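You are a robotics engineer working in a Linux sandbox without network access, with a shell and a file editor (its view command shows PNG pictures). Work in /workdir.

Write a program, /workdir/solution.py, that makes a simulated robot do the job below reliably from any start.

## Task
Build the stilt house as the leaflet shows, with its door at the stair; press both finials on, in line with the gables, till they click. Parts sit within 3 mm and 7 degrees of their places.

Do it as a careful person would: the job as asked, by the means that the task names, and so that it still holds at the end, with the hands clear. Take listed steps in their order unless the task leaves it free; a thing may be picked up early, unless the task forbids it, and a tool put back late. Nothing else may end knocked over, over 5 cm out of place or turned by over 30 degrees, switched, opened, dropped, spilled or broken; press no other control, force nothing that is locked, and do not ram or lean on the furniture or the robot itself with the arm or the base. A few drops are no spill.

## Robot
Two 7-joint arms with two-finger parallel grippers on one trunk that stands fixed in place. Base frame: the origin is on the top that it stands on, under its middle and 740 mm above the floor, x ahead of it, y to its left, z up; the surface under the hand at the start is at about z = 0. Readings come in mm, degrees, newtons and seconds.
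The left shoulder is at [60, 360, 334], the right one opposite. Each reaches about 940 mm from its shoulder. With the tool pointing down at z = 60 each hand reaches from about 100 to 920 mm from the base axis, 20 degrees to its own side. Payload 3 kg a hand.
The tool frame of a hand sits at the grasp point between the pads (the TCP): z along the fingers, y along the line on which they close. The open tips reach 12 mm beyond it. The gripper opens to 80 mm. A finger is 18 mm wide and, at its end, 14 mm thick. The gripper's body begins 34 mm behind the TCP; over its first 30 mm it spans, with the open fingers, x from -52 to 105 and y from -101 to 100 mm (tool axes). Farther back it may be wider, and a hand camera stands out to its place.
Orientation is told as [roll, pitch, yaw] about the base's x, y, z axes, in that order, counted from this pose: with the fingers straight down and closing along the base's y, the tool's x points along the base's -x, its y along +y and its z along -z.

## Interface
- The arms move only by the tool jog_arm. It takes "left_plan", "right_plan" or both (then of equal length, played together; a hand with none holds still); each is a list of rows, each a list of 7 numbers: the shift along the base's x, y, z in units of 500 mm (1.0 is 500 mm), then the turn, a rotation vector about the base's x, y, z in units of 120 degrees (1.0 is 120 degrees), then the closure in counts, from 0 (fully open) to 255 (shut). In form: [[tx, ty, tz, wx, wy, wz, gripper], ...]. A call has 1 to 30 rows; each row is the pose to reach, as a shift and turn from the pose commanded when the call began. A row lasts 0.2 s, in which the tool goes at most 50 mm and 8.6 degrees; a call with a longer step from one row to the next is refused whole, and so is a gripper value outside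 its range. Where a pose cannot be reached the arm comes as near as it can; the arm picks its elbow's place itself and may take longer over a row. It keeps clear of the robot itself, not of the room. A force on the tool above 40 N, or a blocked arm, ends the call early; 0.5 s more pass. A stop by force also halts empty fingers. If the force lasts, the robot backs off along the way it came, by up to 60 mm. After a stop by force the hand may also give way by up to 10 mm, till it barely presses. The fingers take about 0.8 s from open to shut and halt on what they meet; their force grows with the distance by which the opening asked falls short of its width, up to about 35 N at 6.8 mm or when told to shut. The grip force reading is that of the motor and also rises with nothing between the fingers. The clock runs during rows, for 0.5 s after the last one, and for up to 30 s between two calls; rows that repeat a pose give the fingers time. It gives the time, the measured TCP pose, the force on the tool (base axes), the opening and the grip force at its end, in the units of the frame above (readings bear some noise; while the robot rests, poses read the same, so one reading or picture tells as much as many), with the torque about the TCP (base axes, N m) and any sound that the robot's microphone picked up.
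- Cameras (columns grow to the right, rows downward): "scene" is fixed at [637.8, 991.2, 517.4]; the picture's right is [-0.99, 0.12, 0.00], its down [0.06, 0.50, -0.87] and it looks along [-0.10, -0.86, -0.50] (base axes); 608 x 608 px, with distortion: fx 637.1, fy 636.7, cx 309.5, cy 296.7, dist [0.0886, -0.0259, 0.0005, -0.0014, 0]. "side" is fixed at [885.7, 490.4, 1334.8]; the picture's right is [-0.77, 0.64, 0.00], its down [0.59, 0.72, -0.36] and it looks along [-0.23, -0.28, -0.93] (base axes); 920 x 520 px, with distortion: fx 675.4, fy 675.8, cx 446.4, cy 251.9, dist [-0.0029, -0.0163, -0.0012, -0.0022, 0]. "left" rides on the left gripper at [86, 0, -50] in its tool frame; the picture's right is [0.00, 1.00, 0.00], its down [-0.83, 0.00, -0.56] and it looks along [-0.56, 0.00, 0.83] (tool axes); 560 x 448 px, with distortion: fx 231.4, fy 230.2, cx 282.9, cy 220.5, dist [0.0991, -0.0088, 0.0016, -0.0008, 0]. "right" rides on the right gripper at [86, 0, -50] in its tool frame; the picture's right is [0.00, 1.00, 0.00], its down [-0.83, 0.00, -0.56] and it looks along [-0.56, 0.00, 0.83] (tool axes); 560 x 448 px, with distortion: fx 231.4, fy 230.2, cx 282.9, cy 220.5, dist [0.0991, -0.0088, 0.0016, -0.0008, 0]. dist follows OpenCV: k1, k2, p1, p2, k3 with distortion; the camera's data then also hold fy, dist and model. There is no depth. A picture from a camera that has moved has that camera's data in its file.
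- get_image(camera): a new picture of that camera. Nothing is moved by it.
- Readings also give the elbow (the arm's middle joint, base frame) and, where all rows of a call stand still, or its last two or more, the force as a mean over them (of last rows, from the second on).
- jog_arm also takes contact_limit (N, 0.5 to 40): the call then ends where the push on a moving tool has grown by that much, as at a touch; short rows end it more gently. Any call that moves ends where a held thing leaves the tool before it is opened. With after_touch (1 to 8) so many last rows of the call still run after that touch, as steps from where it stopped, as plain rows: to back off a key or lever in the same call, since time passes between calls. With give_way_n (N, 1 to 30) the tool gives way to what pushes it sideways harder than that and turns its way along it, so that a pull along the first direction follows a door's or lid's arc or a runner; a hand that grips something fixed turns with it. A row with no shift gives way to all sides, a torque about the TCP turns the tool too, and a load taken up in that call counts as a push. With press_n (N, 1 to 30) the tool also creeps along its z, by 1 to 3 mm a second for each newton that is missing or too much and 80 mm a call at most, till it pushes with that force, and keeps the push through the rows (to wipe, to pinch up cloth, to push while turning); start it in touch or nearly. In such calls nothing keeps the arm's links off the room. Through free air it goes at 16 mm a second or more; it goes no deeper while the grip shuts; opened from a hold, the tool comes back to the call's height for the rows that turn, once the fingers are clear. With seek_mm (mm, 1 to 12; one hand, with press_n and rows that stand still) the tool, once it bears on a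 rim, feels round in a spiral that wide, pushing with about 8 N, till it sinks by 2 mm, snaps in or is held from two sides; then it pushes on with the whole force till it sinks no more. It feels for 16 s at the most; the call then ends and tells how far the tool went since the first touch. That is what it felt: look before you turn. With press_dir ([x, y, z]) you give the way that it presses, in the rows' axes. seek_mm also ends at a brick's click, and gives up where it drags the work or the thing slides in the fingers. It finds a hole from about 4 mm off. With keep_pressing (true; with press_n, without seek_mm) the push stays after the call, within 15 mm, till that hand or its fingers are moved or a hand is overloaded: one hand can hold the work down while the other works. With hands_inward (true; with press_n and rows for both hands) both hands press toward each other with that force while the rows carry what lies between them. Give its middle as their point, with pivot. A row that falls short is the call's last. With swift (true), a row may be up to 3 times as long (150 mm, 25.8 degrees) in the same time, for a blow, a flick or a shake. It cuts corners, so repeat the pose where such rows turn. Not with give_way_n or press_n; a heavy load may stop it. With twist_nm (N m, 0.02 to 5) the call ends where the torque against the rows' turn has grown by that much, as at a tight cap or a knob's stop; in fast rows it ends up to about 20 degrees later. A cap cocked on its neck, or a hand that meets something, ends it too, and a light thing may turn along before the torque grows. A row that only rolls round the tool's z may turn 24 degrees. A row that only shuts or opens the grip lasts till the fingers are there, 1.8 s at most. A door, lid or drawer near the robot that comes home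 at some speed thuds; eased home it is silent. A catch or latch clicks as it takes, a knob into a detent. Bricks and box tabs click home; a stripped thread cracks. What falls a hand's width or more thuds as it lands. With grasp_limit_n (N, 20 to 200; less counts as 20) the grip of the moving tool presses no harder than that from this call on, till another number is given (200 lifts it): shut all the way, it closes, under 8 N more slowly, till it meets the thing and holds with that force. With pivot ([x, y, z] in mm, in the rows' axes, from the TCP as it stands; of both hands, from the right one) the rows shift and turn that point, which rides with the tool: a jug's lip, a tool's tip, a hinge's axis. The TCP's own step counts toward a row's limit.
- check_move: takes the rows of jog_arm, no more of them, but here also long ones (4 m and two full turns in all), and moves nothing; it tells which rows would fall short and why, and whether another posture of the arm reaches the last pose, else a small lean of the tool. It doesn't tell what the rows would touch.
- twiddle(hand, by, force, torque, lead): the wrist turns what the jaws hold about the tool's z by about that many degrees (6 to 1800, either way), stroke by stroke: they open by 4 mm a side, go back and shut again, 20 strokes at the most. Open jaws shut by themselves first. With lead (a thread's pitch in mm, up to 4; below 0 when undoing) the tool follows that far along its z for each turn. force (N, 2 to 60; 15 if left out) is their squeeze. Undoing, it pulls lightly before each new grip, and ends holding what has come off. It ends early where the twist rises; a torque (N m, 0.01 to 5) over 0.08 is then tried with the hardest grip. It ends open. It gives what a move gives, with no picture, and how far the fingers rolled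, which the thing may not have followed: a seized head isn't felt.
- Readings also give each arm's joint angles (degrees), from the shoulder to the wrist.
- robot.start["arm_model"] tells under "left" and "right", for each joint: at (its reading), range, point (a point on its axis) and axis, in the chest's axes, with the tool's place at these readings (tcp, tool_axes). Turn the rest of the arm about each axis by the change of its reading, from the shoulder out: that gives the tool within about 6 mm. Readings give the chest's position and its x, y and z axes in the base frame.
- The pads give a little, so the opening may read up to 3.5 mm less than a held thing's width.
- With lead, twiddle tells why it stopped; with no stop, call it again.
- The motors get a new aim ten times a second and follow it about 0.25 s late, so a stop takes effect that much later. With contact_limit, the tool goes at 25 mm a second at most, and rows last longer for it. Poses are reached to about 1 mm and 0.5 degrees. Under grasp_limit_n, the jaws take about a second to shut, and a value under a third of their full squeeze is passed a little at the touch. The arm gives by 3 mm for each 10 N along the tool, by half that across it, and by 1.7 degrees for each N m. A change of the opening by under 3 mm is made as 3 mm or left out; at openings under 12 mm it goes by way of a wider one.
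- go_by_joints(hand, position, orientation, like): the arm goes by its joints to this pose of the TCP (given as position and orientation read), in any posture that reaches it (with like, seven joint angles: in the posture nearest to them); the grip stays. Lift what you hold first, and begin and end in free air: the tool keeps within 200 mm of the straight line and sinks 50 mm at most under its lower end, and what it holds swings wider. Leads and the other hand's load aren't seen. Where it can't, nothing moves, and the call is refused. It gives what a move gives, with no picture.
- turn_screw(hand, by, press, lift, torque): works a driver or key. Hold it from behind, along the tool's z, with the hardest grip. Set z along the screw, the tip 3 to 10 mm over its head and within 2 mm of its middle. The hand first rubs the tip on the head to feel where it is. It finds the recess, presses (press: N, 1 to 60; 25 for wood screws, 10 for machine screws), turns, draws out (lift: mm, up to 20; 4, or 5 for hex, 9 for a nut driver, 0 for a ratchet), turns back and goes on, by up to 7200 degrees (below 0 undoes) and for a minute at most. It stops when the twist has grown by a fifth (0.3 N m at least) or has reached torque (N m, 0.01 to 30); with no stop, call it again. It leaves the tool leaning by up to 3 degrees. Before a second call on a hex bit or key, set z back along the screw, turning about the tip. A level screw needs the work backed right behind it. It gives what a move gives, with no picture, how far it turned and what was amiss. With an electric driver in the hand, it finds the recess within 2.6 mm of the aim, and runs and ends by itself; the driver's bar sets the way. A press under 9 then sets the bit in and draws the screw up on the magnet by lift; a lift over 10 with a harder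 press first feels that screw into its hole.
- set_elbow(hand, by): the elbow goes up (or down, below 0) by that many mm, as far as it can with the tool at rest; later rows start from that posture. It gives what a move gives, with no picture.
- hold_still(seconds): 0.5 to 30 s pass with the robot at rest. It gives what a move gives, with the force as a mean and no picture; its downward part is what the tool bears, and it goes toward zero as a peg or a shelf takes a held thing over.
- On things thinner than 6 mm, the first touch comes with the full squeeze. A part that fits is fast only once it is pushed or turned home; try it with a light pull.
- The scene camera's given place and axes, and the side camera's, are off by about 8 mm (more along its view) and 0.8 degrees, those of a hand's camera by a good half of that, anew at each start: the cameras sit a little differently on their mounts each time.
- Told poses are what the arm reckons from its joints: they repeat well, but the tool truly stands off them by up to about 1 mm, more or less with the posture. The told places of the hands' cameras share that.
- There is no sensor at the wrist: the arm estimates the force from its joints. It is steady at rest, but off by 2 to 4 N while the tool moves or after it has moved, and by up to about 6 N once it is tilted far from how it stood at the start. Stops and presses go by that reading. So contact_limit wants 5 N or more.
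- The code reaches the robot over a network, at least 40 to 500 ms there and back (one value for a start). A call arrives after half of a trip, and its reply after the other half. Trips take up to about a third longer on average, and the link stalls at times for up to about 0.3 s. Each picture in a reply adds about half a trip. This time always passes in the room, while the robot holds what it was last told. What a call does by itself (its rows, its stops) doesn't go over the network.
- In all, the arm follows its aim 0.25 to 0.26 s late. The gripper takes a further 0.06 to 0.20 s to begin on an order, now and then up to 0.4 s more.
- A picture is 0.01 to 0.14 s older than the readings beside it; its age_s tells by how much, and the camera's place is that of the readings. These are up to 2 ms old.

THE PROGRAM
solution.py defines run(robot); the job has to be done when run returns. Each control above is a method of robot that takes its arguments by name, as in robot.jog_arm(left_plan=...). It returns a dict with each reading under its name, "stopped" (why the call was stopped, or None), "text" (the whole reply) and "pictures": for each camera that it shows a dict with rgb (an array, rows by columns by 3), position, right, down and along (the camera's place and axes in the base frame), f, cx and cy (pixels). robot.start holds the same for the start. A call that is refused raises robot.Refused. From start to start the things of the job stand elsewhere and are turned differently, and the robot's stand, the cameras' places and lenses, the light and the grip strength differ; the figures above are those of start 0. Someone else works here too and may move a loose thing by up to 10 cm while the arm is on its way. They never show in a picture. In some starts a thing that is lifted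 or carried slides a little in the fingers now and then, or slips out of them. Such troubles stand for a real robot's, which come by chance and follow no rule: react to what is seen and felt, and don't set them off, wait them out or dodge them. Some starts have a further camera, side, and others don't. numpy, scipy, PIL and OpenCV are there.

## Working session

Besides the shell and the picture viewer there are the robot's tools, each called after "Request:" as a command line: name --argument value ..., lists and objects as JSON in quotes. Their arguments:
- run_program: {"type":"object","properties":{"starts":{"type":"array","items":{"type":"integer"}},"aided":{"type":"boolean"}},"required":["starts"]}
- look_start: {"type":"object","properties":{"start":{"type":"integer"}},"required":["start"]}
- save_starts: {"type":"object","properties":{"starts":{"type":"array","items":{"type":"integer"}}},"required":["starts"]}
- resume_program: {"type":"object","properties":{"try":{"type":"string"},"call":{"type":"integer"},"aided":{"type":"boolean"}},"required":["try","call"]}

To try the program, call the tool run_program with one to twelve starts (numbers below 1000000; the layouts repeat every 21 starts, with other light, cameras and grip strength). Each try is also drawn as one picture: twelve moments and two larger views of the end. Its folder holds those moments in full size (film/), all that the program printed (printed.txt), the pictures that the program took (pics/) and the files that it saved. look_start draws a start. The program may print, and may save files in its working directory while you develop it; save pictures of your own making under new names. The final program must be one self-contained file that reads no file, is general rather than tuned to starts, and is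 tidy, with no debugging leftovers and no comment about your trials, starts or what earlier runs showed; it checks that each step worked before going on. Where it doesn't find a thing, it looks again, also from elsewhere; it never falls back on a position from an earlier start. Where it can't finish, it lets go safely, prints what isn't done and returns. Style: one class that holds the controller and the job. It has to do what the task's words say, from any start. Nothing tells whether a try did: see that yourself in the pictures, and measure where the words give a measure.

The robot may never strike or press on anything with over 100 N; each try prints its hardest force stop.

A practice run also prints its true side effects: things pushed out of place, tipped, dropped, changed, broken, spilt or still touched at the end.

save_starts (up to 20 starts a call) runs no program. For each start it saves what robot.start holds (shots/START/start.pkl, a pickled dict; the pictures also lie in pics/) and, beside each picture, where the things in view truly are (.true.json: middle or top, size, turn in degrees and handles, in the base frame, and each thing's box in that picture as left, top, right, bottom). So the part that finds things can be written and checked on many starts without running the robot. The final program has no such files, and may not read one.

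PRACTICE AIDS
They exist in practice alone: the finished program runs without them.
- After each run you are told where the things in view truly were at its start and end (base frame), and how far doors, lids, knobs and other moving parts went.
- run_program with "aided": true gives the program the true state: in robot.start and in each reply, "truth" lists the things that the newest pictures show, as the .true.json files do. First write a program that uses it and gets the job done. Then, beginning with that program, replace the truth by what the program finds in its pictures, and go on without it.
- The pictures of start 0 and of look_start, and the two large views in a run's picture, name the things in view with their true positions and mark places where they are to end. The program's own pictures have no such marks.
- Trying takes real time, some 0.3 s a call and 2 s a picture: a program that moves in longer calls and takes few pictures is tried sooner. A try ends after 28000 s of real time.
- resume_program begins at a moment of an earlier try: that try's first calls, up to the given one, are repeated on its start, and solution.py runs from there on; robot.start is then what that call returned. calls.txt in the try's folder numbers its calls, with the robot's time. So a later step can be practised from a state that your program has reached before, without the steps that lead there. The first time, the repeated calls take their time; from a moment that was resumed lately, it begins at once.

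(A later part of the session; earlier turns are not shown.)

Request:
run_program --starts '[0,11,19]' --aided true

```text
start 0: the program ran to its end; ended at 51 s after 26 calls; force stops 0; side effects: none; picture: runs/007_start0/film.png
truly, at the start (base frame, mm): garden board middle [557.0, 97.0, 9.0], turned -162.0 degrees; stilt middle [592.0, -245.0, 42.0], turned 90.0 degrees; stilt middle [544.0, -245.0, 42.0], turned 90.0 degrees; stilt middle [496.0, -245.0, 42.0], turned 90.0 degrees; stilt middle [448.0, -245.0, 42.0], turned 90.0 degrees; house floor middle [618.0, 347.0, 18.0], turned 59.0 degrees; window wall middle [558.0, -110.0, 37.0], turned 90.0 degrees; door wall middle [613.0, -110.0, 37.0], turned 90.0 degrees; gable middle [503.0, -110.0, 58.0], turned 90.0 degrees; gable middle [448.0, -110.0, 58.0], turned 90.0 degrees; tiled stair middle [703.0, 481.0, 29.0], turned 53.0 degrees; model jar middle [622.0, 570.0, 17.0], turned -62.0 degrees; house roof middle [447.0, 314.0, 45.0], turned 90.0 degrees; crossed finial middle [426.0, 436.0, 8.0], turned -115.0 degrees; crossed finial middle [316.0, 353.0, 8.0], turned 172.0 degrees; leaflet middle [224.0, 53.0, 133.0], turned 102.0 degrees
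truly, at the end (base frame, mm): garden board middle [557.0, 97.0, 9.0], turned -162.0 degrees; stilt middle [592.0, -245.0, 42.0], turned 90.0 degrees; stilt middle [544.0, -245.0, 42.0], turned 90.0 degrees; stilt middle [496.0, -245.0, 42.0], turned 90.0 degrees; stilt middle [448.0, -245.0, 42.0], turned 90.0 degrees; house floor middle [618.0, 347.0, 18.0], turned 59.0 degrees; window wall middle [558.0, -110.0, 37.0], turned 90.0 degrees; door wall middle [613.0, -110.0, 37.0], turned 90.0 degrees; gable middle [503.0, -110.0, 58.0], turned 90.0 degrees; gable middle [448.0, -110.0, 58.0], turned 90.0 degrees; tiled stair middle [703.0, 481.0, 29.0], turned 53.0 degrees; model jar middle [622.0, 570.0, 17.0], turned -62.0 degrees; house roof middle [447.0, 314.0, 45.0], turned 90.0 degrees; crossed finial middle [426.0, 436.0, 8.0], turned -115.0 degrees; crossed finial middle [316.0, 353.0, 8.0], turned 172.0 degrees; leaflet middle [224.0, 53.0, 133.0], turned 102.0 degrees
 8.18720304]
left [541. 430. 312.] True [  2.   2.  -9. 117.  -2.  80.  -7.] [  1.4   1.9  -8.7 116.7  -2.1  80.   -6.8] [ -6.75134865   1.95178655  -0.57595126 116.74594979  -2.38169041
  80.16291763  -6.53712613]
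left [520. 273. 326.] True [ 14. -11.   1. 132. -15.  64. -67.] [ 14.  -10.9   1.4 131.6 -15.   64.2 -67.3] [ 18.90160416 -11.01077059  -3.30010795 131.66791232 -15.71611156
  64.06058133 -66.82364573]
left [435. 450. 313.] True [  17.  -35.  -29.  153.  -20.   54. -168.] [  17.2  -35.3  -30.2  152.8  -20.6   54.3 -168.2] [-1.37305316e+01 -3.07178102e+01  6.15003311e-02  1.53510073e+02
  5.31282071e-01  5.12258085e+01 -1.83987866e+02]
left [450. 174. 358.] True [  32.  -23.   -5.  139.   -6.   61. -130.] [  32.8  -22.5   -5.4  138.7   -6.3   61.3 -129. ] [  27.14676046  -22.74309888   -0.52954042  139.12701677   -3.56289325
   60.91923939 -131.68881305]
right [ 444. -313.  312.] True [  2. -15.   7. 136.  -2.  78. -11.] [  1.8 -15.5   6.5 136.2  -2.2  77.7 -11.3] [  9.32298337 -15.20411167  -0.56332329 135.89378334  -3.85270885
  78.0013721   -9.7716923 ]
left [552.  95. 165.] True [  33.   13.   -4.  132.  -33.   26. -102.] [  32.5   13.    -3.4  132.2  -32.2   26.1 -103. ] [  38.3235421    13.09508719   -9.22079986  132.55045955  -30.13410404
   25.02320551 -104.04514766]
left [549. 142. 158.] True [ 30.  13.  -6. 131.   4.  36. -59.] [ 28.3  12.9  -4.4 130.7   2.4  35.8 -57.1] [ 23.5911601   12.87250786   0.34174127 130.60424891   1.28929951
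  35.97818872 -57.11578958]
left [550.  97. 165.] True [ 37.  21. -11. 115.  12.  58.  19.] [ 39.2  20.8 -13.2 115.1  12.7  57.8  18.3] [ 25.3189252   20.26726177   1.31581989 115.28245637   6.85381004
  57.20198461  22.24655355]
left [541. 430. 312.] True [ 22.   2. -29. 117.  -1.  80.  -7.] [ 19.2   2.1 -26.7 116.8  -1.6  80.   -7.6] [ -6.75134865   1.95178655  -0.57595126 116.74594979  -2.38169041
  80.16291763  -6.53712613]
right [550.  97. 165.] True [27. 39. 18. 87. -2. 66. 43.] [27.5 39.2 16.9 86.5 -1.6 66.5 42.5] [39.8755014  37.64252087  1.09757809 87.05458872  9.21336104 66.25934249
 36.283601  ]
right [549.  52. 158.] True [ 14.  31.  28. 107. -18.  46. -28.] [ 14.4  30.6  27.8 106.9 -17.5  46.4 -29.5] [ 39.8516274   27.36189932   0.18096523 107.53806123   0.79844549
  44.33203436 -40.55114688]
right [552.  99. 165.] True [ 19.  34.  31. 102. -48.  49. -83.] [ 17.9  34.6  32.  102.2 -48.1  49.4 -83.1] [ 51.65290724  29.77489123  -6.58451306 104.91713807 -22.53564473
  39.74220319 -97.13673379]

start 11: the program ran to its end; ended at 41 s after 26 calls; force stops 0; side effects: none; picture: runs/007_start11/film.png
truly, at the start (base frame, mm): garden board middle [476.0, 80.0, 9.0], turned 4.0 degrees; stilt middle [592.0, -245.0, 42.0], turned 90.0 degrees; stilt middle [544.0, -245.0, 42.0], turned 90.0 degrees; stilt middle [496.0, -245.0, 42.0], turned 90.0 degrees; stilt middle [448.0, -245.0, 42.0], turned 90.0 degrees; house floor middle [665.0, 295.0, 18.0], turned 105.0 degrees; window wall middle [558.0, -110.0, 37.0], turned 90.0 degrees; door wall middle [613.0, -110.0, 37.0], turned 90.0 degrees; gable middle [503.0, -110.0, 58.0], turned 90.0 degrees; gable middle [448.0, -110.0, 58.0], turned 90.0 degrees; tiled stair middle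 [327.0, 483.0, 29.0], turned -99.0 degrees; model jar middle [527.0, 483.0, 17.0], turned 164.0 degrees; house roof middle [464.0, 323.0, 45.0], turned 118.0 degrees; crossed finial middle [613.0, 546.0, 8.0], turned 166.0 degrees; crossed finial middle [498.0, 558.0, 8.0], turned 85.0 degrees; leaflet middle [260.0, 173.0, 133.0], turned 91.0 degrees
truly, at the end (base frame, mm): garden board middle [476.0, 80.0, 9.0], turned 4.0 degrees; stilt middle [592.0, -245.0, 42.0], turned 90.0 degrees; stilt middle [544.0, -245.0, 42.0], turned 90.0 degrees; stilt middle [496.0, -245.0, 42.0], turned 90.0 degrees; stilt middle [448.0, -245.0, 42.0], turned 90.0 degrees; house floor middle [665.0, 295.0, 18.0], turned 105.0 degrees; window wall middle [558.0, -110.0, 37.0], turned 90.0 degrees; door wall middle [613.0, -110.0, 37.0], turned 90.0 degrees; gable middle [503.0, -110.0, 58.0], turned 90.0 degrees; gable middle [448.0, -110.0, 58.0], turned 90.0 degrees; tiled stair middle [327.0, 483.0, 29.0], turned -99.0 degrees; model jar middle [527.0, 483.0, 17.0], turned 164.0 degrees; house roof middle [464.0, 323.0, 45.0], turned 118.0 degrees; crossed finial middle [613.0, 546.0, 8.0], turned 166.0 degrees; crossed finial middle [498.0, 558.0, 8.0], turned 85.0 degrees; leaflet middle [260.0, 173.0, 133.0], turned 91.0 degrees
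 8.19269673]
left [541. 430. 312.] True [ -9.   2.   2. 117.  -2.  80.  -6.] [ -8.8   2.1   1.5 116.5  -2.3  80.3  -6.3] [ -6.73467876   1.95080679  -0.57290916 116.72283821  -2.39026916
  80.17744831  -6.54641328]
left [520. 273. 326.] True [  4. -11.  11. 132. -13.  63. -69.] [  4.7 -11.4  10.3 132.1 -13.   62.9 -69.3] [ 18.9064795  -10.99631588  -3.30080789 131.63371166 -15.72171124
  64.06705332 -66.84985332]
left [435. 450. 313.] True [   9.  -33.  -22.  153.  -15.   53. -172.] [   8.4  -33.   -21.5  153.3  -14.9   52.6 -172. ] [-1.37102367e+01 -3.06834376e+01  7.09020950e-02  1.53468541e+02
  5.33403791e-01  5.12234634e+01 -1.83990184e+02]
left [450. 174. 358.] True [  23.  -23.    4.  139.   -2.   61. -133.] [  23.8  -23.1    2.4  139.4   -2.3   60.9 -132.8] [  27.14738359  -22.71090241   -0.52598902  139.08241239   -3.56435593
   60.92132194 -131.71449642]
right [ 444. -313.  312.] True [  6. -15.   3. 136.  -3.  78. -11.] [  5.7 -15.1   2.9 135.8  -3.2  78.  -10.5] [  9.30708986 -15.23569919  -0.56925231 135.92210452  -3.85831928
  78.00945105  -9.7737804 ]
left [471.  78. 165.] True [ 21.   6.  14. 142. -40.  27. -90.] [ 22.3   5.5  12.9 142.2 -39.5  26.8 -90.2] [ 42.97958733   5.37610703  -7.62514287 142.53445944 -36.33228666
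  25.58928192 -92.46710774]
left [468. 125. 158.] True [ 19.   4.  11. 143.  -0.  32. -50.] [ 18.5   4.3  11.4 143.3  -0.3  31.8 -49.8] [ 29.55407573   4.07042009   0.32058138 143.37315515   1.40012956
  31.91889195 -51.34098637]
left [469.  80. 165.] True [ 24.  11.   8. 129.   7.  52.  27.] [ 23.8  11.3   8.6 129.2   7.2  51.6  27.4] [ 30.3613726   11.3221487    2.02660706 128.95398016   8.95008376
  51.95509951  26.07538306]
left [541. 430. 312.] True [  2.   2. -10. 117.  -2.  80.  -7.] [  1.7   2.   -9.3 116.5  -1.8  80.5  -7.3] [ -6.73467876   1.95080679  -0.57290916 116.72283821  -2.39026916
  80.17744831  -6.54641328]
right [469.  80. 165.] True [ 28.  27.  18. 107.   2.  57.  44.] [ 28.6  26.6  17.5 107.4   2.4  57.1  43.6] [ 42.96087731  25.68334982   1.83359086 107.109944    10.60779215
  57.67612556  38.24502035]
right [468.  35. 158.] True [ 17.  19.  27. 124. -13.  39. -27.] [ 17.5  19.2  26.7 123.9 -12.6  38.5 -27.1] [ 43.76860199  17.20265942   0.21501252 123.99917012   0.84984278
  37.99705884 -36.66861193]
right [471.  82. 165.] True [ 21.  23.  30. 118. -45.  44. -78.] [ 21.8  23.7  29.6 117.5 -45.2  43.9 -77.6] [ 56.91415468  20.3109454   -7.41841322 119.72870482 -26.53875176
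  36.38046539 -88.85862008]

start 19: the program ran to its end; ended at 41 s after 26 calls; force stops 0; side effects: none; picture: runs/007_start19/film.png
truly, at the start (base frame, mm): garden board middle [452.0, 136.0, 9.0], turned 11.0 degrees; stilt middle [492.0, -195.0, 42.0], turned 90.0 degrees; stilt middle [444.0, -195.0, 42.0], turned 90.0 degrees; stilt middle [396.0, -195.0, 42.0], turned 90.0 degrees; stilt middle [348.0, -195.0, 42.0], turned 90.0 degrees; house floor middle [513.0, 345.0, 18.0], turned 96.0 degrees; window wall middle [458.0, -60.0, 37.0], turned 90.0 degrees; door wall middle [513.0, -60.0, 37.0], turned 90.0 degrees; gable middle [403.0, -60.0, 58.0], turned 90.0 degrees; gable middle [348.0, -60.0, 58.0], turned 90.0 degrees; tiled stair middle [547.0, 595.0, 29.0], turned -131.0 degrees; model jar middle [167.0, 576.0, 17.0], turned -120.0 degrees; house roof middle [369.0, 382.0, 45.0], turned -102.0 degrees; crossed finial middle [499.0, 507.0, 8.0], turned -16.0 degrees; crossed finial middle [222.0, 344.0, 8.0], turned 18.0 degrees; leaflet middle [207.0, 48.0, 133.0], turned 92.0 degrees
truly, at the end (base frame, mm): garden board middle [452.0, 136.0, 9.0], turned 11.0 degrees; stilt middle [492.0, -195.0, 42.0], turned 90.0 degrees; stilt middle [444.0, -195.0, 42.0], turned 90.0 degrees; stilt middle [396.0, -195.0, 42.0], turned 90.0 degrees; stilt middle [348.0, -195.0, 42.0], turned 90.0 degrees; house floor middle [513.0, 345.0, 18.0], turned 96.0 degrees; window wall middle [458.0, -60.0, 37.0], turned 90.0 degrees; door wall middle [513.0, -60.0, 37.0], turned 90.0 degrees; gable middle [403.0, -60.0, 58.0], turned 90.0 degrees; gable middle [348.0, -60.0, 58.0], turned 90.0 degrees; tiled stair middle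 [547.0, 595.0, 29.0], turned -131.0 degrees; model jar middle [167.0, 576.0, 17.0], turned -120.0 degrees; house roof middle [369.0, 382.0, 45.0], turned -102.0 degrees; crossed finial middle [499.0, 507.0, 8.0], turned -16.0 degrees; crossed finial middle [222.0, 344.0, 8.0], turned 18.0 degrees; leaflet middle [207.0, 48.0, 133.0], turned 92.0 degrees
 8.19522514]
left [541. 430. 312.] True [ -2.   2.  -6. 117.  -2.  80.  -7.] [ -1.9   1.7  -5.6 116.9  -2.   80.   -6.7] [ -6.7569175    1.9523231   -0.57813085 116.73477683  -2.39119007
  80.1692271   -6.552587  ]
left [520. 273. 326.] True [ 11. -11.   4. 132. -14.  64. -68.] [ 11.2 -11.2   4.2 132.  -14.6  63.3 -67.9] [ 18.88577359 -11.00479718  -3.30616061 131.65343219 -15.72523457
  64.06007696 -66.85079072]
left [435. 450. 313.] True [  14.  -34.  -27.  153.  -19.   53. -169.] [  14.7  -34.5  -27.7  153.1  -19.3   53.3 -168.7] [-1.37393035e+01 -3.06819396e+01  6.16814555e-02  1.53481296e+02
  5.27666975e-01  5.12148032e+01 -1.84003096e+02]
left [450. 174. 358.] True [  30.  -23.   -3.  139.   -5.   61. -131.] [  30.4  -22.5   -3.5  138.7   -5.    61.6 -130.5] [  27.12799889  -22.7299032    -0.53271857  139.11156698   -3.56845066
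   60.91639438 -131.71691707]
right [ 444. -313.  312.] True [ 10. -15.  -1. 136.  -4.  78. -10.] [  9.5 -15.2  -0.9 136.   -3.8  77.9  -9.6] [  9.33140085 -15.17413934  -0.56400931 135.87073951  -3.85273397
  77.99918546  -9.75954309]
left [447. 134. 165.] True [ 22.  -2.   8. 152. -41.  22. -93.] [ 22.9  -2.    7.1 152.3 -40.6  22.  -93.2] [ 33.4056099   -1.70304167  -3.38731257 152.01361213 -41.21068205
  22.37956562 -92.60367209]
left [444. 181. 158.] True [ 21.  -3.   4. 152.   2.  30. -57.] [ 20.4  -2.6   4.8 152.3   2.1  29.5 -56.5] [ 24.66390567  -2.5661591    0.26316936 152.13695835   1.66912839
  29.86607966 -56.52995411]
left [445. 136. 165.] True [ 21.   4.   7. 139.   8.  50.  22.] [ 21.    4.7   7.3 138.3   7.9  49.8  22.5] [ 26.29804556   4.42570793   1.95795597 138.60421775   8.43899421
  49.66684543  22.07221347]
left [541. 430. 312.] True [  3.   2. -10. 117.  -2.  80.  -7.] [  2.1   2.   -9.7 116.6  -2.   80.3  -6.8] [ -6.7569175    1.9523231   -0.57813085 116.73477683  -2.39119007
  80.1692271   -6.552587  ]
right [445. 136. 165.] True [ 36.  31.  16. 101.   3.  58.  48.] [ 35.7  30.4  15.7 101.2   3.5  58.5  47.8] [ 48.03185166  29.49914793   1.76645506 101.02517004  11.26527067
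  59.09009427  43.11913824]
right [444.  91. 158.] True [ 25.  23.  25. 118. -14.  41. -21.] [ 25.1  22.7  25.2 118.4 -13.6  40.6 -21.6] [ 49.34104849  20.61031848   0.17520721 118.61532139   0.68980461
  39.91768042 -31.01408866]
right [447. 138. 165.] True [ 29.  28.  29. 110. -44.  48. -74.] [ 29.2  27.8  28.5 110.7 -44.3  48.2 -74.2] [ 61.16307829  24.66357518  -6.28046714 112.39796267 -24.55270765
  40.84803042 -86.04329241]
```

```bash
cd /workdir && python - <<'E'
import sys; sys.path.insert(0,'dev')
from mos import *
for s in (11,19):
    d=pickle.load(open(f'runs/007_start{s}/survey.pkl','rb'))
    mosaic([l['pic']['rgb'] for l in d['log'][:6]],f'v/a{s}.png',labels=range(6))
print({k:(v if k!='rgb' else v.shape) for k,v in d['log'][0]['pic'].items()})
print(d['start'].keys())
E
```

```text
{'position': array([ 539.5, -337.9,  364.2]), 'right': array([-1.e+00,  4.e-03, -8.e-04]), 'down': array([0.0034, 0.9068, 0.4215]), 'along': array([ 0.0024,  0.4215, -0.9069]), 'f': 231.4, 'cx': 282.9, 'cy': 220.5, 'fy': 230.2, 'dist': array([ 0.0991, -0.0088,  0.0016, -0.0008,  0.    ]), 'model': 'radial', 'age_s': 0.023, 'rgb': (448, 560, 3)}
dict_keys(['stopped', 'text', 'clock', 'left_position', 'left_orientation', 'left_wrist_force', 'left_torque', 'left_gripper_width', 'left_grip_force', 'left_joint angles', 'left_elbow', 'right_position', 'right_orientation', 'right_wrist_force', 'right_torque', 'right_gripper_width', 'right_grip_force', 'right_joint angles', 'right_elbow', 'chest position', 'chest axes', 'truth', 'arm_model'])
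```

View /workdir/v/a11.png

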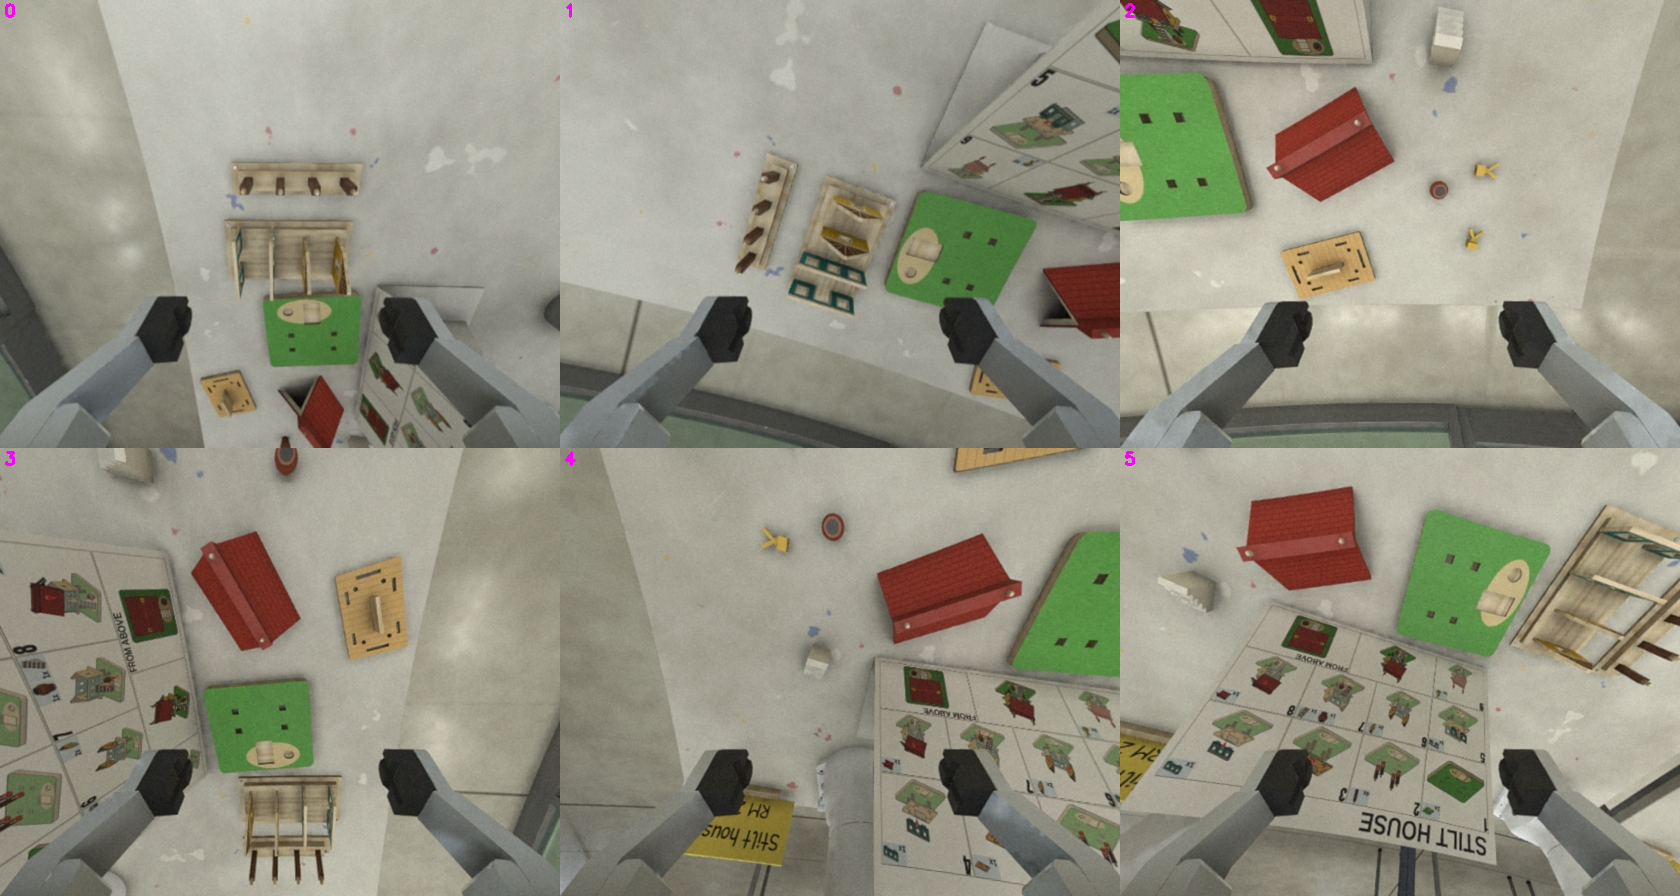

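View /workdir/v/a19.png

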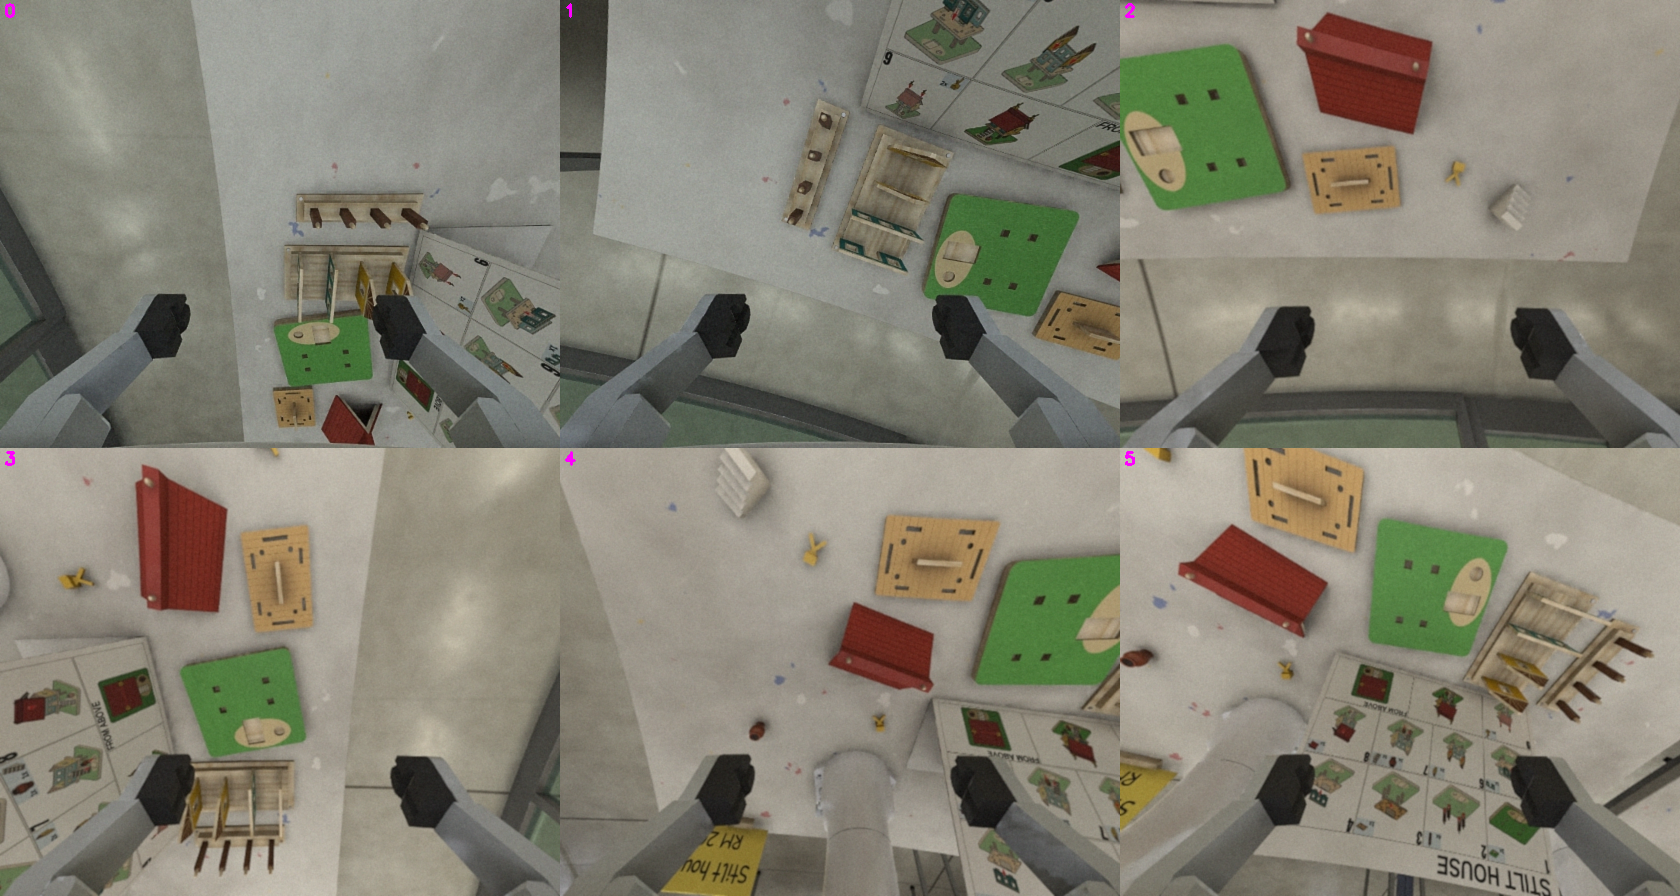

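```bash
cd /workdir && sed -i "s/; print(arm.name,goal\[:3,3\].round(),ok,q.round(),arm.joints,b.posture_for(arm,goal))//; s/ print('init',time.time()-t);//" dev/survey_dev.py && cat src/p0_head.py src/p1_geometry.py src/p2_shapes.py src/p3_arm.py src/p4_motion.py dev/survey_dev.py > solution.py && python -c "import solution" && grep -n print dev/survey_dev.py
```

```text
13:        else: print('no way',goal[:3,3]); return
```

Request:
run_program --starts '[44,47,48,52,55,56,57,60]' --aided true

```text
start 44: the program ran to its end; ended at 40 s after 26 calls; force stops 0; side effects: none; picture: runs/008_start44/film.png
truly, at the start (base frame, mm): garden board middle [596.0, 84.0, 9.0], turned -177.0 degrees; stilt middle [592.0, -245.0, 42.0], turned 90.0 degrees; stilt middle [544.0, -245.0, 42.0], turned 90.0 degrees; stilt middle [496.0, -245.0, 42.0], turned 90.0 degrees; stilt middle [448.0, -245.0, 42.0], turned 90.0 degrees; house floor middle [454.0, 576.0, 18.0], turned -166.0 degrees; window wall middle [558.0, -110.0, 37.0], turned 90.0 degrees; door wall middle [613.0, -110.0, 37.0], turned 90.0 degrees; gable middle [503.0, -110.0, 58.0], turned 90.0 degrees; gable middle [448.0, -110.0, 58.0], turned 90.0 degrees; tiled stair middle [680.0, 506.0, 29.0], turned -171.0 degrees; model jar middle [328.0, 324.0, 17.0], turned -153.0 degrees; house roof middle [488.0, 315.0, 45.0], turned -12.0 degrees; crossed finial middle [683.0, 262.0, 8.0], turned 32.0 degrees; crossed finial middle [658.0, 414.0, 8.0], turned -72.0 degrees; leaflet middle [213.0, 33.0, 133.0], turned 94.0 degrees
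truly, at the end (base frame, mm): garden board middle [596.0, 84.0, 9.0], turned -177.0 degrees; stilt middle [592.0, -245.0, 42.0], turned 90.0 degrees; stilt middle [544.0, -245.0, 42.0], turned 90.0 degrees; stilt middle [496.0, -245.0, 42.0], turned 90.0 degrees; stilt middle [448.0, -245.0, 42.0], turned 90.0 degrees; house floor middle [454.0, 576.0, 18.0], turned -166.0 degrees; window wall middle [558.0, -110.0, 37.0], turned 90.0 degrees; door wall middle [613.0, -110.0, 37.0], turned 90.0 degrees; gable middle [503.0, -110.0, 58.0], turned 90.0 degrees; gable middle [448.0, -110.0, 58.0], turned 90.0 degrees; tiled stair middle [680.0, 506.0, 29.0], turned -171.0 degrees; model jar middle [328.0, 324.0, 17.0], turned -153.0 degrees; house roof middle [488.0, 315.0, 45.0], turned -12.0 degrees; crossed finial middle [683.0, 262.0, 8.0], turned 32.0 degrees; crossed finial middle [658.0, 414.0, 8.0], turned -72.0 degrees; leaflet middle [213.0, 33.0, 133.0], turned 94.0 degrees

start 47: the program ran to its end; ended at 40 s after 26 calls; force stops 0; side effects: none; picture: runs/008_start47/film.png
truly, at the start (base frame, mm): garden board middle [531.0, 60.0, 9.0], turned 90.0 degrees; stilt middle [592.0, -245.0, 42.0], turned 90.0 degrees; stilt middle [544.0, -245.0, 42.0], turned 90.0 degrees; stilt middle [496.0, -245.0, 42.0], turned 90.0 degrees; stilt middle [448.0, -245.0, 42.0], turned 90.0 degrees; house floor middle [653.0, 346.0, 18.0], turned 79.0 degrees; window wall middle [558.0, -110.0, 37.0], turned 90.0 degrees; door wall middle [613.0, -110.0, 37.0], turned 90.0 degrees; gable middle [503.0, -110.0, 58.0], turned 90.0 degrees; gable middle [448.0, -110.0, 58.0], turned 90.0 degrees; tiled stair middle [500.0, 511.0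, 29.0], turned -151.0 degrees; model jar middle [711.0, 218.0, 17.0], turned -113.0 degrees; house roof middle [455.0, 342.0, 45.0], turned -44.0 degrees; crossed finial middle [325.0, 384.0, 8.0], turned 99.0 degrees; crossed finial middle [631.0, 493.0, 8.0], turned -87.0 degrees
truly, at the end (base frame, mm): garden board middle [531.0, 60.0, 9.0], turned 90.0 degrees; stilt middle [592.0, -245.0, 42.0], turned 90.0 degrees; stilt middle [544.0, -245.0, 42.0], turned 90.0 degrees; stilt middle [496.0, -245.0, 42.0], turned 90.0 degrees; stilt middle [448.0, -245.0, 42.0], turned 90.0 degrees; house floor middle [653.0, 346.0, 18.0], turned 79.0 degrees; window wall middle [558.0, -110.0, 37.0], turned 90.0 degrees; door wall middle [613.0, -110.0, 37.0], turned 90.0 degrees; gable middle [503.0, -110.0, 58.0], turned 90.0 degrees; gable middle [448.0, -110.0, 58.0], turned 90.0 degrees; tiled stair middle [500.0, 511.0, 29.0], turned -151.0 degrees; model jar middle [711.0, 218.0, 17.0], turned -113.0 degrees; house roof middle [455.0, 342.0, 45.0], turned -44.0 degrees; crossed finial middle [325.0, 384.0, 8.0], turned 99.0 degrees; crossed finial middle [631.0, 493.0, 8.0], turned -87.0 degrees; leaflet middle [198.0, 64.0, 133.0], turned 100.0 degrees

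start 48: the program ran to its end; ended at 37 s after 26 calls; force stops 0; side effects: none; picture: runs/008_start48/film.png
truly, at the start (base frame, mm): garden board middle [586.0, 79.0, 9.0], turned -169.0 degrees; stilt middle [592.0, -245.0, 42.0], turned 90.0 degrees; stilt middle [544.0, -245.0, 42.0], turned 90.0 degrees; stilt middle [496.0, -245.0, 42.0], turned 90.0 degrees; stilt middle [448.0, -245.0, 42.0], turned 90.0 degrees; house floor middle [684.0, 516.0, 18.0], turned -82.0 degrees; window wall middle [558.0, -110.0, 37.0], turned 90.0 degrees; door wall middle [613.0, -110.0, 37.0], turned 90.0 degrees; gable middle [503.0, -110.0, 58.0], turned 90.0 degrees; gable middle [448.0, -110.0, 58.0], turned 90.0 degrees; tiled stair middle [528.0, 481.0, 29.0], turned -158.0 degrees; model jar middle [514.0, 418.0, 17.0], turned 89.0 degrees; house roof middle [464.0, 290.0, 45.0], turned -177.0 degrees; crossed finial middle [422.0, 17.0, 8.0], turned -169.0 degrees; crossed finial middle [611.0, 390.0, 8.0], turned -107.0 degrees; leaflet middle [215.0, 10.0, 133.0], turned 86.0 degrees
truly, at the end (base frame, mm): garden board middle [586.0, 79.0, 9.0], turned -169.0 degrees; stilt middle [592.0, -245.0, 42.0], turned 90.0 degrees; stilt middle [544.0, -245.0, 42.0], turned 90.0 degrees; stilt middle [496.0, -245.0, 42.0], turned 90.0 degrees; stilt middle [448.0, -245.0, 42.0], turned 90.0 degrees; house floor middle [684.0, 516.0, 18.0], turned -82.0 degrees; window wall middle [558.0, -110.0, 37.0], turned 90.0 degrees; door wall middle [613.0, -110.0, 37.0], turned 90.0 degrees; gable middle [503.0, -110.0, 58.0], turned 90.0 degrees; gable middle [448.0, -110.0, 58.0], turned 90.0 degrees; tiled stair middle [528.0, 481.0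, 29.0], turned -158.0 degrees; model jar middle [514.0, 418.0, 17.0], turned 89.0 degrees; house roof middle [464.0, 290.0, 45.0], turned -177.0 degrees; crossed finial middle [422.0, 17.0, 8.0], turned -169.0 degrees; crossed finial middle [611.0, 390.0, 8.0], turned -107.0 degrees; leaflet middle [215.0, 10.0, 133.0], turned 86.0 degrees

start 52: the program ran to its end; ended at 42 s after 26 calls; force stops 0; side effects: none; picture: runs/008_start52/film.png
truly, at the start (base frame, mm): garden board middle [504.0, 81.0, 9.0], turned -6.0 degrees; stilt middle [542.0, -245.0, 42.0], turned 90.0 degrees; stilt middle [494.0, -245.0, 42.0], turned 90.0 degrees; stilt middle [446.0, -245.0, 42.0], turned 90.0 degrees; stilt middle [398.0, -245.0, 42.0], turned 90.0 degrees; house floor middle [618.0, 364.0, 18.0], turned -66.0 degrees; window wall middle [508.0, -110.0, 37.0], turned 90.0 degrees; door wall middle [563.0, -110.0, 37.0], turned 90.0 degrees; gable middle [453.0, -110.0, 58.0], turned 90.0 degrees; gable middle [398.0, -110.0, 58.0], turned 90.0 degrees; tiled stair middle [514.0, 526.0, 29.0], turned -100.0 degrees; model jar middle [304.0, 561.0, 17.0], turned 26.0 degrees; house roof middle [436.0, 314.0, 45.0], turned 90.0 degrees; crossed finial middle [250.0, 318.0, 8.0], turned 12.0 degrees; crossed finial middle [339.0, 406.0, 8.0], turned 176.0 degrees; leaflet middle [230.0, 62.0, 133.0], turned 94.0 degrees
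truly, at the end (base frame, mm): garden board middle [504.0, 81.0, 9.0], turned -6.0 degrees; stilt middle [542.0, -245.0, 42.0], turned 90.0 degrees; stilt middle [494.0, -245.0, 42.0], turned 90.0 degrees; stilt middle [446.0, -245.0, 42.0], turned 90.0 degrees; stilt middle [398.0, -245.0, 42.0], turned 90.0 degrees; house floor middle [618.0, 364.0, 18.0], turned -66.0 degrees; window wall middle [508.0, -110.0, 37.0], turned 90.0 degrees; door wall middle [563.0, -110.0, 37.0], turned 90.0 degrees; gable middle [453.0, -110.0, 58.0], turned 90.0 degrees; gable middle [398.0, -110.0, 58.0], turned 90.0 degrees; tiled stair middle [514.0, 526.0, 29.0], turned -100.0 degrees; model jar middle [304.0, 561.0, 17.0], turned 26.0 degrees; house roof middle [436.0, 314.0, 45.0], turned 90.0 degrees; crossed finial middle [250.0, 318.0, 8.0], turned 12.0 degrees; crossed finial middle [339.0, 406.0, 8.0], turned 176.0 degrees; leaflet middle [230.0, 62.0, 133.0], turned 94.0 degrees

start 55: the program ran to its end; ended at 40 s after 26 calls; force stops 0; side effects: none; picture: runs/008_start55/film.png
truly, at the start (base frame, mm): garden board middle [511.0, 95.0, 9.0], turned 88.0 degrees; stilt middle [592.0, -245.0, 42.0], turned 90.0 degrees; stilt middle [544.0, -245.0, 42.0], turned 90.0 degrees; stilt middle [496.0, -245.0, 42.0], turned 90.0 degrees; stilt middle [448.0, -245.0, 42.0], turned 90.0 degrees; house floor middle [664.0, 320.0, 18.0], turned 142.0 degrees; window wall middle [558.0, -110.0, 37.0], turned 90.0 degrees; door wall middle [613.0, -110.0, 37.0], turned 90.0 degrees; gable middle [503.0, -110.0, 58.0], turned 90.0 degrees; gable middle [448.0, -110.0, 58.0], turned 90.0 degrees; tiled stair middle [691.0, 532.0, 29.0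], turned 42.0 degrees; model jar middle [392.0, 469.0, 17.0], turned 106.0 degrees; house roof middle [472.0, 334.0, 45.0], turned -133.0 degrees; crossed finial middle [249.0, 334.0, 8.0], turned 151.0 degrees; crossed finial middle [447.0, 477.0, 8.0], turned 53.0 degrees; leaflet middle [237.0, 69.0, 133.0], turned 91.0 degrees
truly, at the end (base frame, mm): garden board middle [511.0, 95.0, 9.0], turned 88.0 degrees; stilt middle [592.0, -245.0, 42.0], turned 90.0 degrees; stilt middle [544.0, -245.0, 42.0], turned 90.0 degrees; stilt middle [496.0, -245.0, 42.0], turned 90.0 degrees; stilt middle [448.0, -245.0, 42.0], turned 90.0 degrees; house floor middle [664.0, 320.0, 18.0], turned 142.0 degrees; window wall middle [558.0, -110.0, 37.0], turned 90.0 degrees; door wall middle [613.0, -110.0, 37.0], turned 90.0 degrees; gable middle [503.0, -110.0, 58.0], turned 90.0 degrees; gable middle [448.0, -110.0, 58.0], turned 90.0 degrees; tiled stair middle [691.0, 532.0, 29.0], turned 42.0 degrees; model jar middle [392.0, 469.0, 17.0], turned 106.0 degrees; house roof middle [472.0, 334.0, 45.0], turned -133.0 degrees; crossed finial middle [249.0, 334.0, 8.0], turned 151.0 degrees; crossed finial middle [447.0, 477.0, 8.0], turned 53.0 degrees; leaflet middle [237.0, 69.0, 133.0], turned 91.0 degrees

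start 56: the program ran to its end; ended at 42 s after 26 calls; force stops 0; side effects: none; picture: runs/008_start56/film.png
truly, at the start (base frame, mm): garden board middle [633.0, 83.0, 9.0], turned 3.0 degrees; stilt middle [592.0, -245.0, 42.0], turned 90.0 degrees; stilt middle [544.0, -245.0, 42.0], turned 90.0 degrees; stilt middle [496.0, -245.0, 42.0], turned 90.0 degrees; stilt middle [448.0, -245.0, 42.0], turned 90.0 degrees; house floor middle [630.0, 421.0, 18.0], turned 31.0 degrees; window wall middle [558.0, -110.0, 37.0], turned 90.0 degrees; door wall middle [613.0, -110.0, 37.0], turned 90.0 degrees; gable middle [503.0, -110.0, 58.0], turned 90.0 degrees; gable middle [448.0, -110.0, 58.0], turned 90.0 degrees; tiled stair middle [286.0, 453.0, 29.0], turned 15.0 degrees; model jar middle [632.0, 225.0, 17.0], turned -90.0 degrees; house roof middle [460.0, 315.0, 45.0], turned 87.0 degrees; crossed finial middle [486.0, 137.0, 8.0], turned 171.0 degrees; crossed finial middle [302.0, 376.0, 8.0], turned 39.0 degrees; leaflet middle [231.0, 73.0, 133.0], turned 100.0 degrees
truly, at the end (base frame, mm): garden board middle [633.0, 83.0, 9.0], turned 3.0 degrees; stilt middle [592.0, -245.0, 42.0], turned 90.0 degrees; stilt middle [544.0, -245.0, 42.0], turned 90.0 degrees; stilt middle [496.0, -245.0, 42.0], turned 90.0 degrees; stilt middle [448.0, -245.0, 42.0], turned 90.0 degrees; house floor middle [630.0, 421.0, 18.0], turned 31.0 degrees; window wall middle [558.0, -110.0, 37.0], turned 90.0 degrees; door wall middle [613.0, -110.0, 37.0], turned 90.0 degrees; gable middle [503.0, -110.0, 58.0], turned 90.0 degrees; gable middle [448.0, -110.0, 58.0], turned 90.0 degrees; tiled stair middle [286.0, 453.0, 29.0], turned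 15.0 degrees; model jar middle [632.0, 225.0, 17.0], turned -90.0 degrees; house roof middle [460.0, 315.0, 45.0], turned 87.0 degrees; crossed finial middle [486.0, 137.0, 8.0], turned 171.0 degrees; crossed finial middle [302.0, 376.0, 8.0], turned 39.0 degrees; leaflet middle [231.0, 73.0, 133.0], turned 100.0 degrees

start 57: the program ran to its end; ended at 44 s after 26 calls; force stops 0; side effects: none; picture: runs/008_start57/film.png
truly, at the start (base frame, mm): garden board middle [551.0, 65.0, 9.0], turned 5.0 degrees; stilt middle [592.0, -245.0, 42.0], turned 90.0 degrees; stilt middle [544.0, -245.0, 42.0], turned 90.0 degrees; stilt middle [496.0, -245.0, 42.0], turned 90.0 degrees; stilt middle [448.0, -245.0, 42.0], turned 90.0 degrees; house floor middle [656.0, 509.0, 18.0], turned -84.0 degrees; window wall middle [558.0, -110.0, 37.0], turned 90.0 degrees; door wall middle [613.0, -110.0, 37.0], turned 90.0 degrees; gable middle [503.0, -110.0, 58.0], turned 90.0 degrees; gable middle [448.0, -110.0, 58.0], turned 90.0 degrees; tiled stair middle [713.0, 342.0, 29.0], turned 80.0 degrees; model jar middle [283.0, 291.0, 17.0], turned -135.0 degrees; house roof middle [574.0, 317.0, 45.0], turned 87.0 degrees; crossed finial middle [411.0, 478.0, 8.0], turned 3.0 degrees; crossed finial middle [234.0, 442.0, 8.0], turned -28.0 degrees
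truly, at the end (base frame, mm): garden board middle [551.0, 65.0, 9.0], turned 5.0 degrees; stilt middle [592.0, -245.0, 42.0], turned 90.0 degrees; stilt middle [544.0, -245.0, 42.0], turned 90.0 degrees; stilt middle [496.0, -245.0, 42.0], turned 90.0 degrees; stilt middle [448.0, -245.0, 42.0], turned 90.0 degrees; house floor middle [656.0, 509.0, 18.0], turned -84.0 degrees; window wall middle [558.0, -110.0, 37.0], turned 90.0 degrees; door wall middle [613.0, -110.0, 37.0], turned 90.0 degrees; gable middle [503.0, -110.0, 58.0], turned 90.0 degrees; gable middle [448.0, -110.0, 58.0], turned 90.0 degrees; tiled stair middle [713.0, 342.0, 29.0], turned 80.0 degrees; model jar middle [283.0, 291.0, 17.0], turned -135.0 degrees; house roof middle [574.0, 317.0, 45.0], turned 87.0 degrees; crossed finial middle [411.0, 478.0, 8.0], turned 3.0 degrees; crossed finial middle [234.0, 442.0, 8.0], turned -28.0 degrees; leaflet middle [246.0, -2.0, 133.0], turned 86.0 degrees

start 60: the program ran to its end; ended at 38 s after 26 calls; force stops 0; side effects: none; picture: runs/008_start60/film.png
truly, at the start (base frame, mm): garden board middle [486.0, 65.0, 9.0], turned 3.0 degrees; stilt middle [592.0, -245.0, 42.0], turned 90.0 degrees; stilt middle [544.0, -245.0, 42.0], turned 90.0 degrees; stilt middle [496.0, -245.0, 42.0], turned 90.0 degrees; stilt middle [448.0, -245.0, 42.0], turned 90.0 degrees; house floor middle [541.0, 288.0, 18.0], turned -34.0 degrees; window wall middle [558.0, -110.0, 37.0], turned 90.0 degrees; door wall middle [613.0, -110.0, 37.0], turned 90.0 degrees; gable middle [503.0, -110.0, 58.0], turned 90.0 degrees; gable middle [448.0, -110.0, 58.0], turned 90.0 degrees; tiled stair middle [482.0, 536.0, 29.0],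 turned -102.0 degrees; model jar middle [407.0, 294.0, 17.0], turned 41.0 degrees; house roof middle [624.0, 500.0, 45.0], turned -65.0 degrees; crossed finial middle [337.0, 382.0, 8.0], turned -103.0 degrees; crossed finial middle [260.0, 453.0, 8.0], turned -148.0 degrees; leaflet middle [265.0, 39.0, 133.0], turned 91.0 degrees
truly, at the end (base frame, mm): garden board middle [486.0, 65.0, 9.0], turned 3.0 degrees; stilt middle [592.0, -245.0, 42.0], turned 90.0 degrees; stilt middle [544.0, -245.0, 42.0], turned 90.0 degrees; stilt middle [496.0, -245.0, 42.0], turned 90.0 degrees; stilt middle [448.0, -245.0, 42.0], turned 90.0 degrees; house floor middle [541.0, 288.0, 18.0], turned -34.0 degrees; window wall middle [558.0, -110.0, 37.0], turned 90.0 degrees; door wall middle [613.0, -110.0, 37.0], turned 90.0 degrees; gable middle [503.0, -110.0, 58.0], turned 90.0 degrees; gable middle [448.0, -110.0, 58.0], turned 90.0 degrees; tiled stair middle [482.0, 536.0, 29.0], turned -102.0 degrees; model jar middle [407.0, 294.0, 17.0], turned 41.0 degrees; house roof middle [624.0, 500.0, 45.0], turned -65.0 degrees; crossed finial middle [337.0, 382.0, 8.0], turned -103.0 degrees; crossed finial middle [260.0, 453.0, 8.0], turned -148.0 degrees; leaflet middle [265.0, 39.0, 133.0], turned 91.0 degrees
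```

```bash
cd /workdir && python - <<'E'
import sys; sys.path.insert(0,'dev')
from geo import *
np.set_printoptions(precision=2,suppress=True,linewidth=200)
for f in sorted(glob.glob('runs/00[78]*/survey.pkl'))[:6]:
    d=pickle.load(open(f,'rb')); print(f)
    for h in('left','right'):
        A=[];b=[];Ms=[]
        for l in d['log']:
            if l['hand']!=h: continue
            T=l['arms'][h]['told']; C=camT(l['pic']); M=np.linalg.inv(T)@C; Ms.append(M)
            A.append(np.hstack([T[:3,:3],np.eye(3)])); b.append(C[:3,3]-T[:3,3])
        A=np.vstack(A); b=np.concatenate(b); x=np.linalg.lstsq(A,b,rcond=None)[0]
        m=np.mean([M[:3,3] for M in Ms],0)
        rv=Rot.from_matrix([M[:3,:3] for M in Ms]); rm=rv.mean()
        print(h,'mean',m,'sd',np.std([M[:3,3] for M in Ms],0),'| ls',x,'res',np.std(A@x-b).round(2),'rot',rm.as_rotvec(degrees=True),'sd',(rv*rm.inv()).as_rotvec(degrees=True).std(0))
E
```

```text
runs/007_start0/survey.pkl
left mean [ 86.37  -0.21 -50.24] sd [0.31 0.76 0.16] | ls [ 86.05  -0.2  -50.14   0.13   0.71   0.15] res 0.31 rot [-26.89 -26.81  87.13] sd [0.22 0.07 0.16]
right mean [ 85.23  -0.35 -50.18] sd [0.72 0.69 0.63] | ls [ 85.97  -0.03 -50.57   0.95   0.81  -0.51] res 0.36 rot [-26.78 -26.73  87.21] sd [0.09 0.07 0.12]
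runs/007_start11/survey.pkl
left mean [ 86.07  -0.11 -50.2 ] sd [0.15 0.33 0.27] | ls [ 86.15  -0.16 -50.03   0.05  -0.28   0.16] res 0.21 rot [-26.78 -26.82  87.18] sd [0.05 0.05 0.03]
right mean [ 86.9   -0.19 -49.93] sd [0.45 1.03 0.18] | ls [ 85.91   0.04 -49.04  -0.19  -1.4    1.04] res 0.13 rot [-26.83 -26.85  87.15] sd [0.03 0.02 0.07]
runs/007_start19/survey.pkl
left mean [ 86.21  -0.1  -50.13] sd [0.27 0.41 0.1 ] | ls [ 85.99   0.06 -49.7   -0.3    0.42   0.46] res 0.1 rot [-26.79 -26.82  87.24] sd [0.05 0.04 0.05]
right mean [ 85.31   0.24 -50.39] sd [0.56 0.99 0.27] | ls [ 86.2   -0.13 -51.12  -0.08   1.4   -0.85] res 0.21 rot [-26.8  -26.82  87.25] sd [0.03 0.02 0.08]
runs/008_start44/survey.pkl
left mean [ 86.14   0.02 -50.25] sd [0.22 0.26 0.25] | ls [ 86.06  -0.08 -49.49   0.21  -0.21   0.76] res 0.18 rot [-26.84 -26.78  87.04] sd [0.09 0.05 0.06]
right mean [ 86.33  -0.37 -49.97] sd [0.73 0.81 0.28] | ls [ 85.95   0.11 -50.85   0.37  -1.22  -0.83] res 0.17 rot [-26.74 -26.8   87.11] sd [0.05 0.07 0.05]
runs/008_start47/survey.pkl
left mean [ 85.94   0.13 -50.  ] sd [0.34 0.32 0.32] | ls [ 86.29   0.03 -51.19   0.17  -0.35  -1.24] res 0.25 rot [-26.85 -26.76  86.95] sd [0.04 0.05 0.06]
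right mean [ 87.25  -0.2  -49.87] sd [0.45 1.13 0.3 ] | ls [ 86.37  -0.16 -49.83  -0.52  -1.38   0.17] res 0.21 rot [-26.85 -26.84  86.94] sd [0.06 0.09 0.03]
runs/008_start48/survey.pkl
left mean [ 86.14  -0.15 -50.17] sd [0.42 0.35 0.2 ] | ls [ 86.18   0.06 -50.76  -0.46   0.27  -0.59] res 0.19 rot [-26.79 -26.78  87.09] sd [0.07 0.04 0.06]
right mean [ 85.57   0.84 -50.09] sd [0.87 0.91 0.25] | ls [ 86.01   0.08 -49.86  -0.85   1.29   0.18] res 0.13 rot [-26.8  -26.78  87.06] sd [0.04 0.02 0.07]
```

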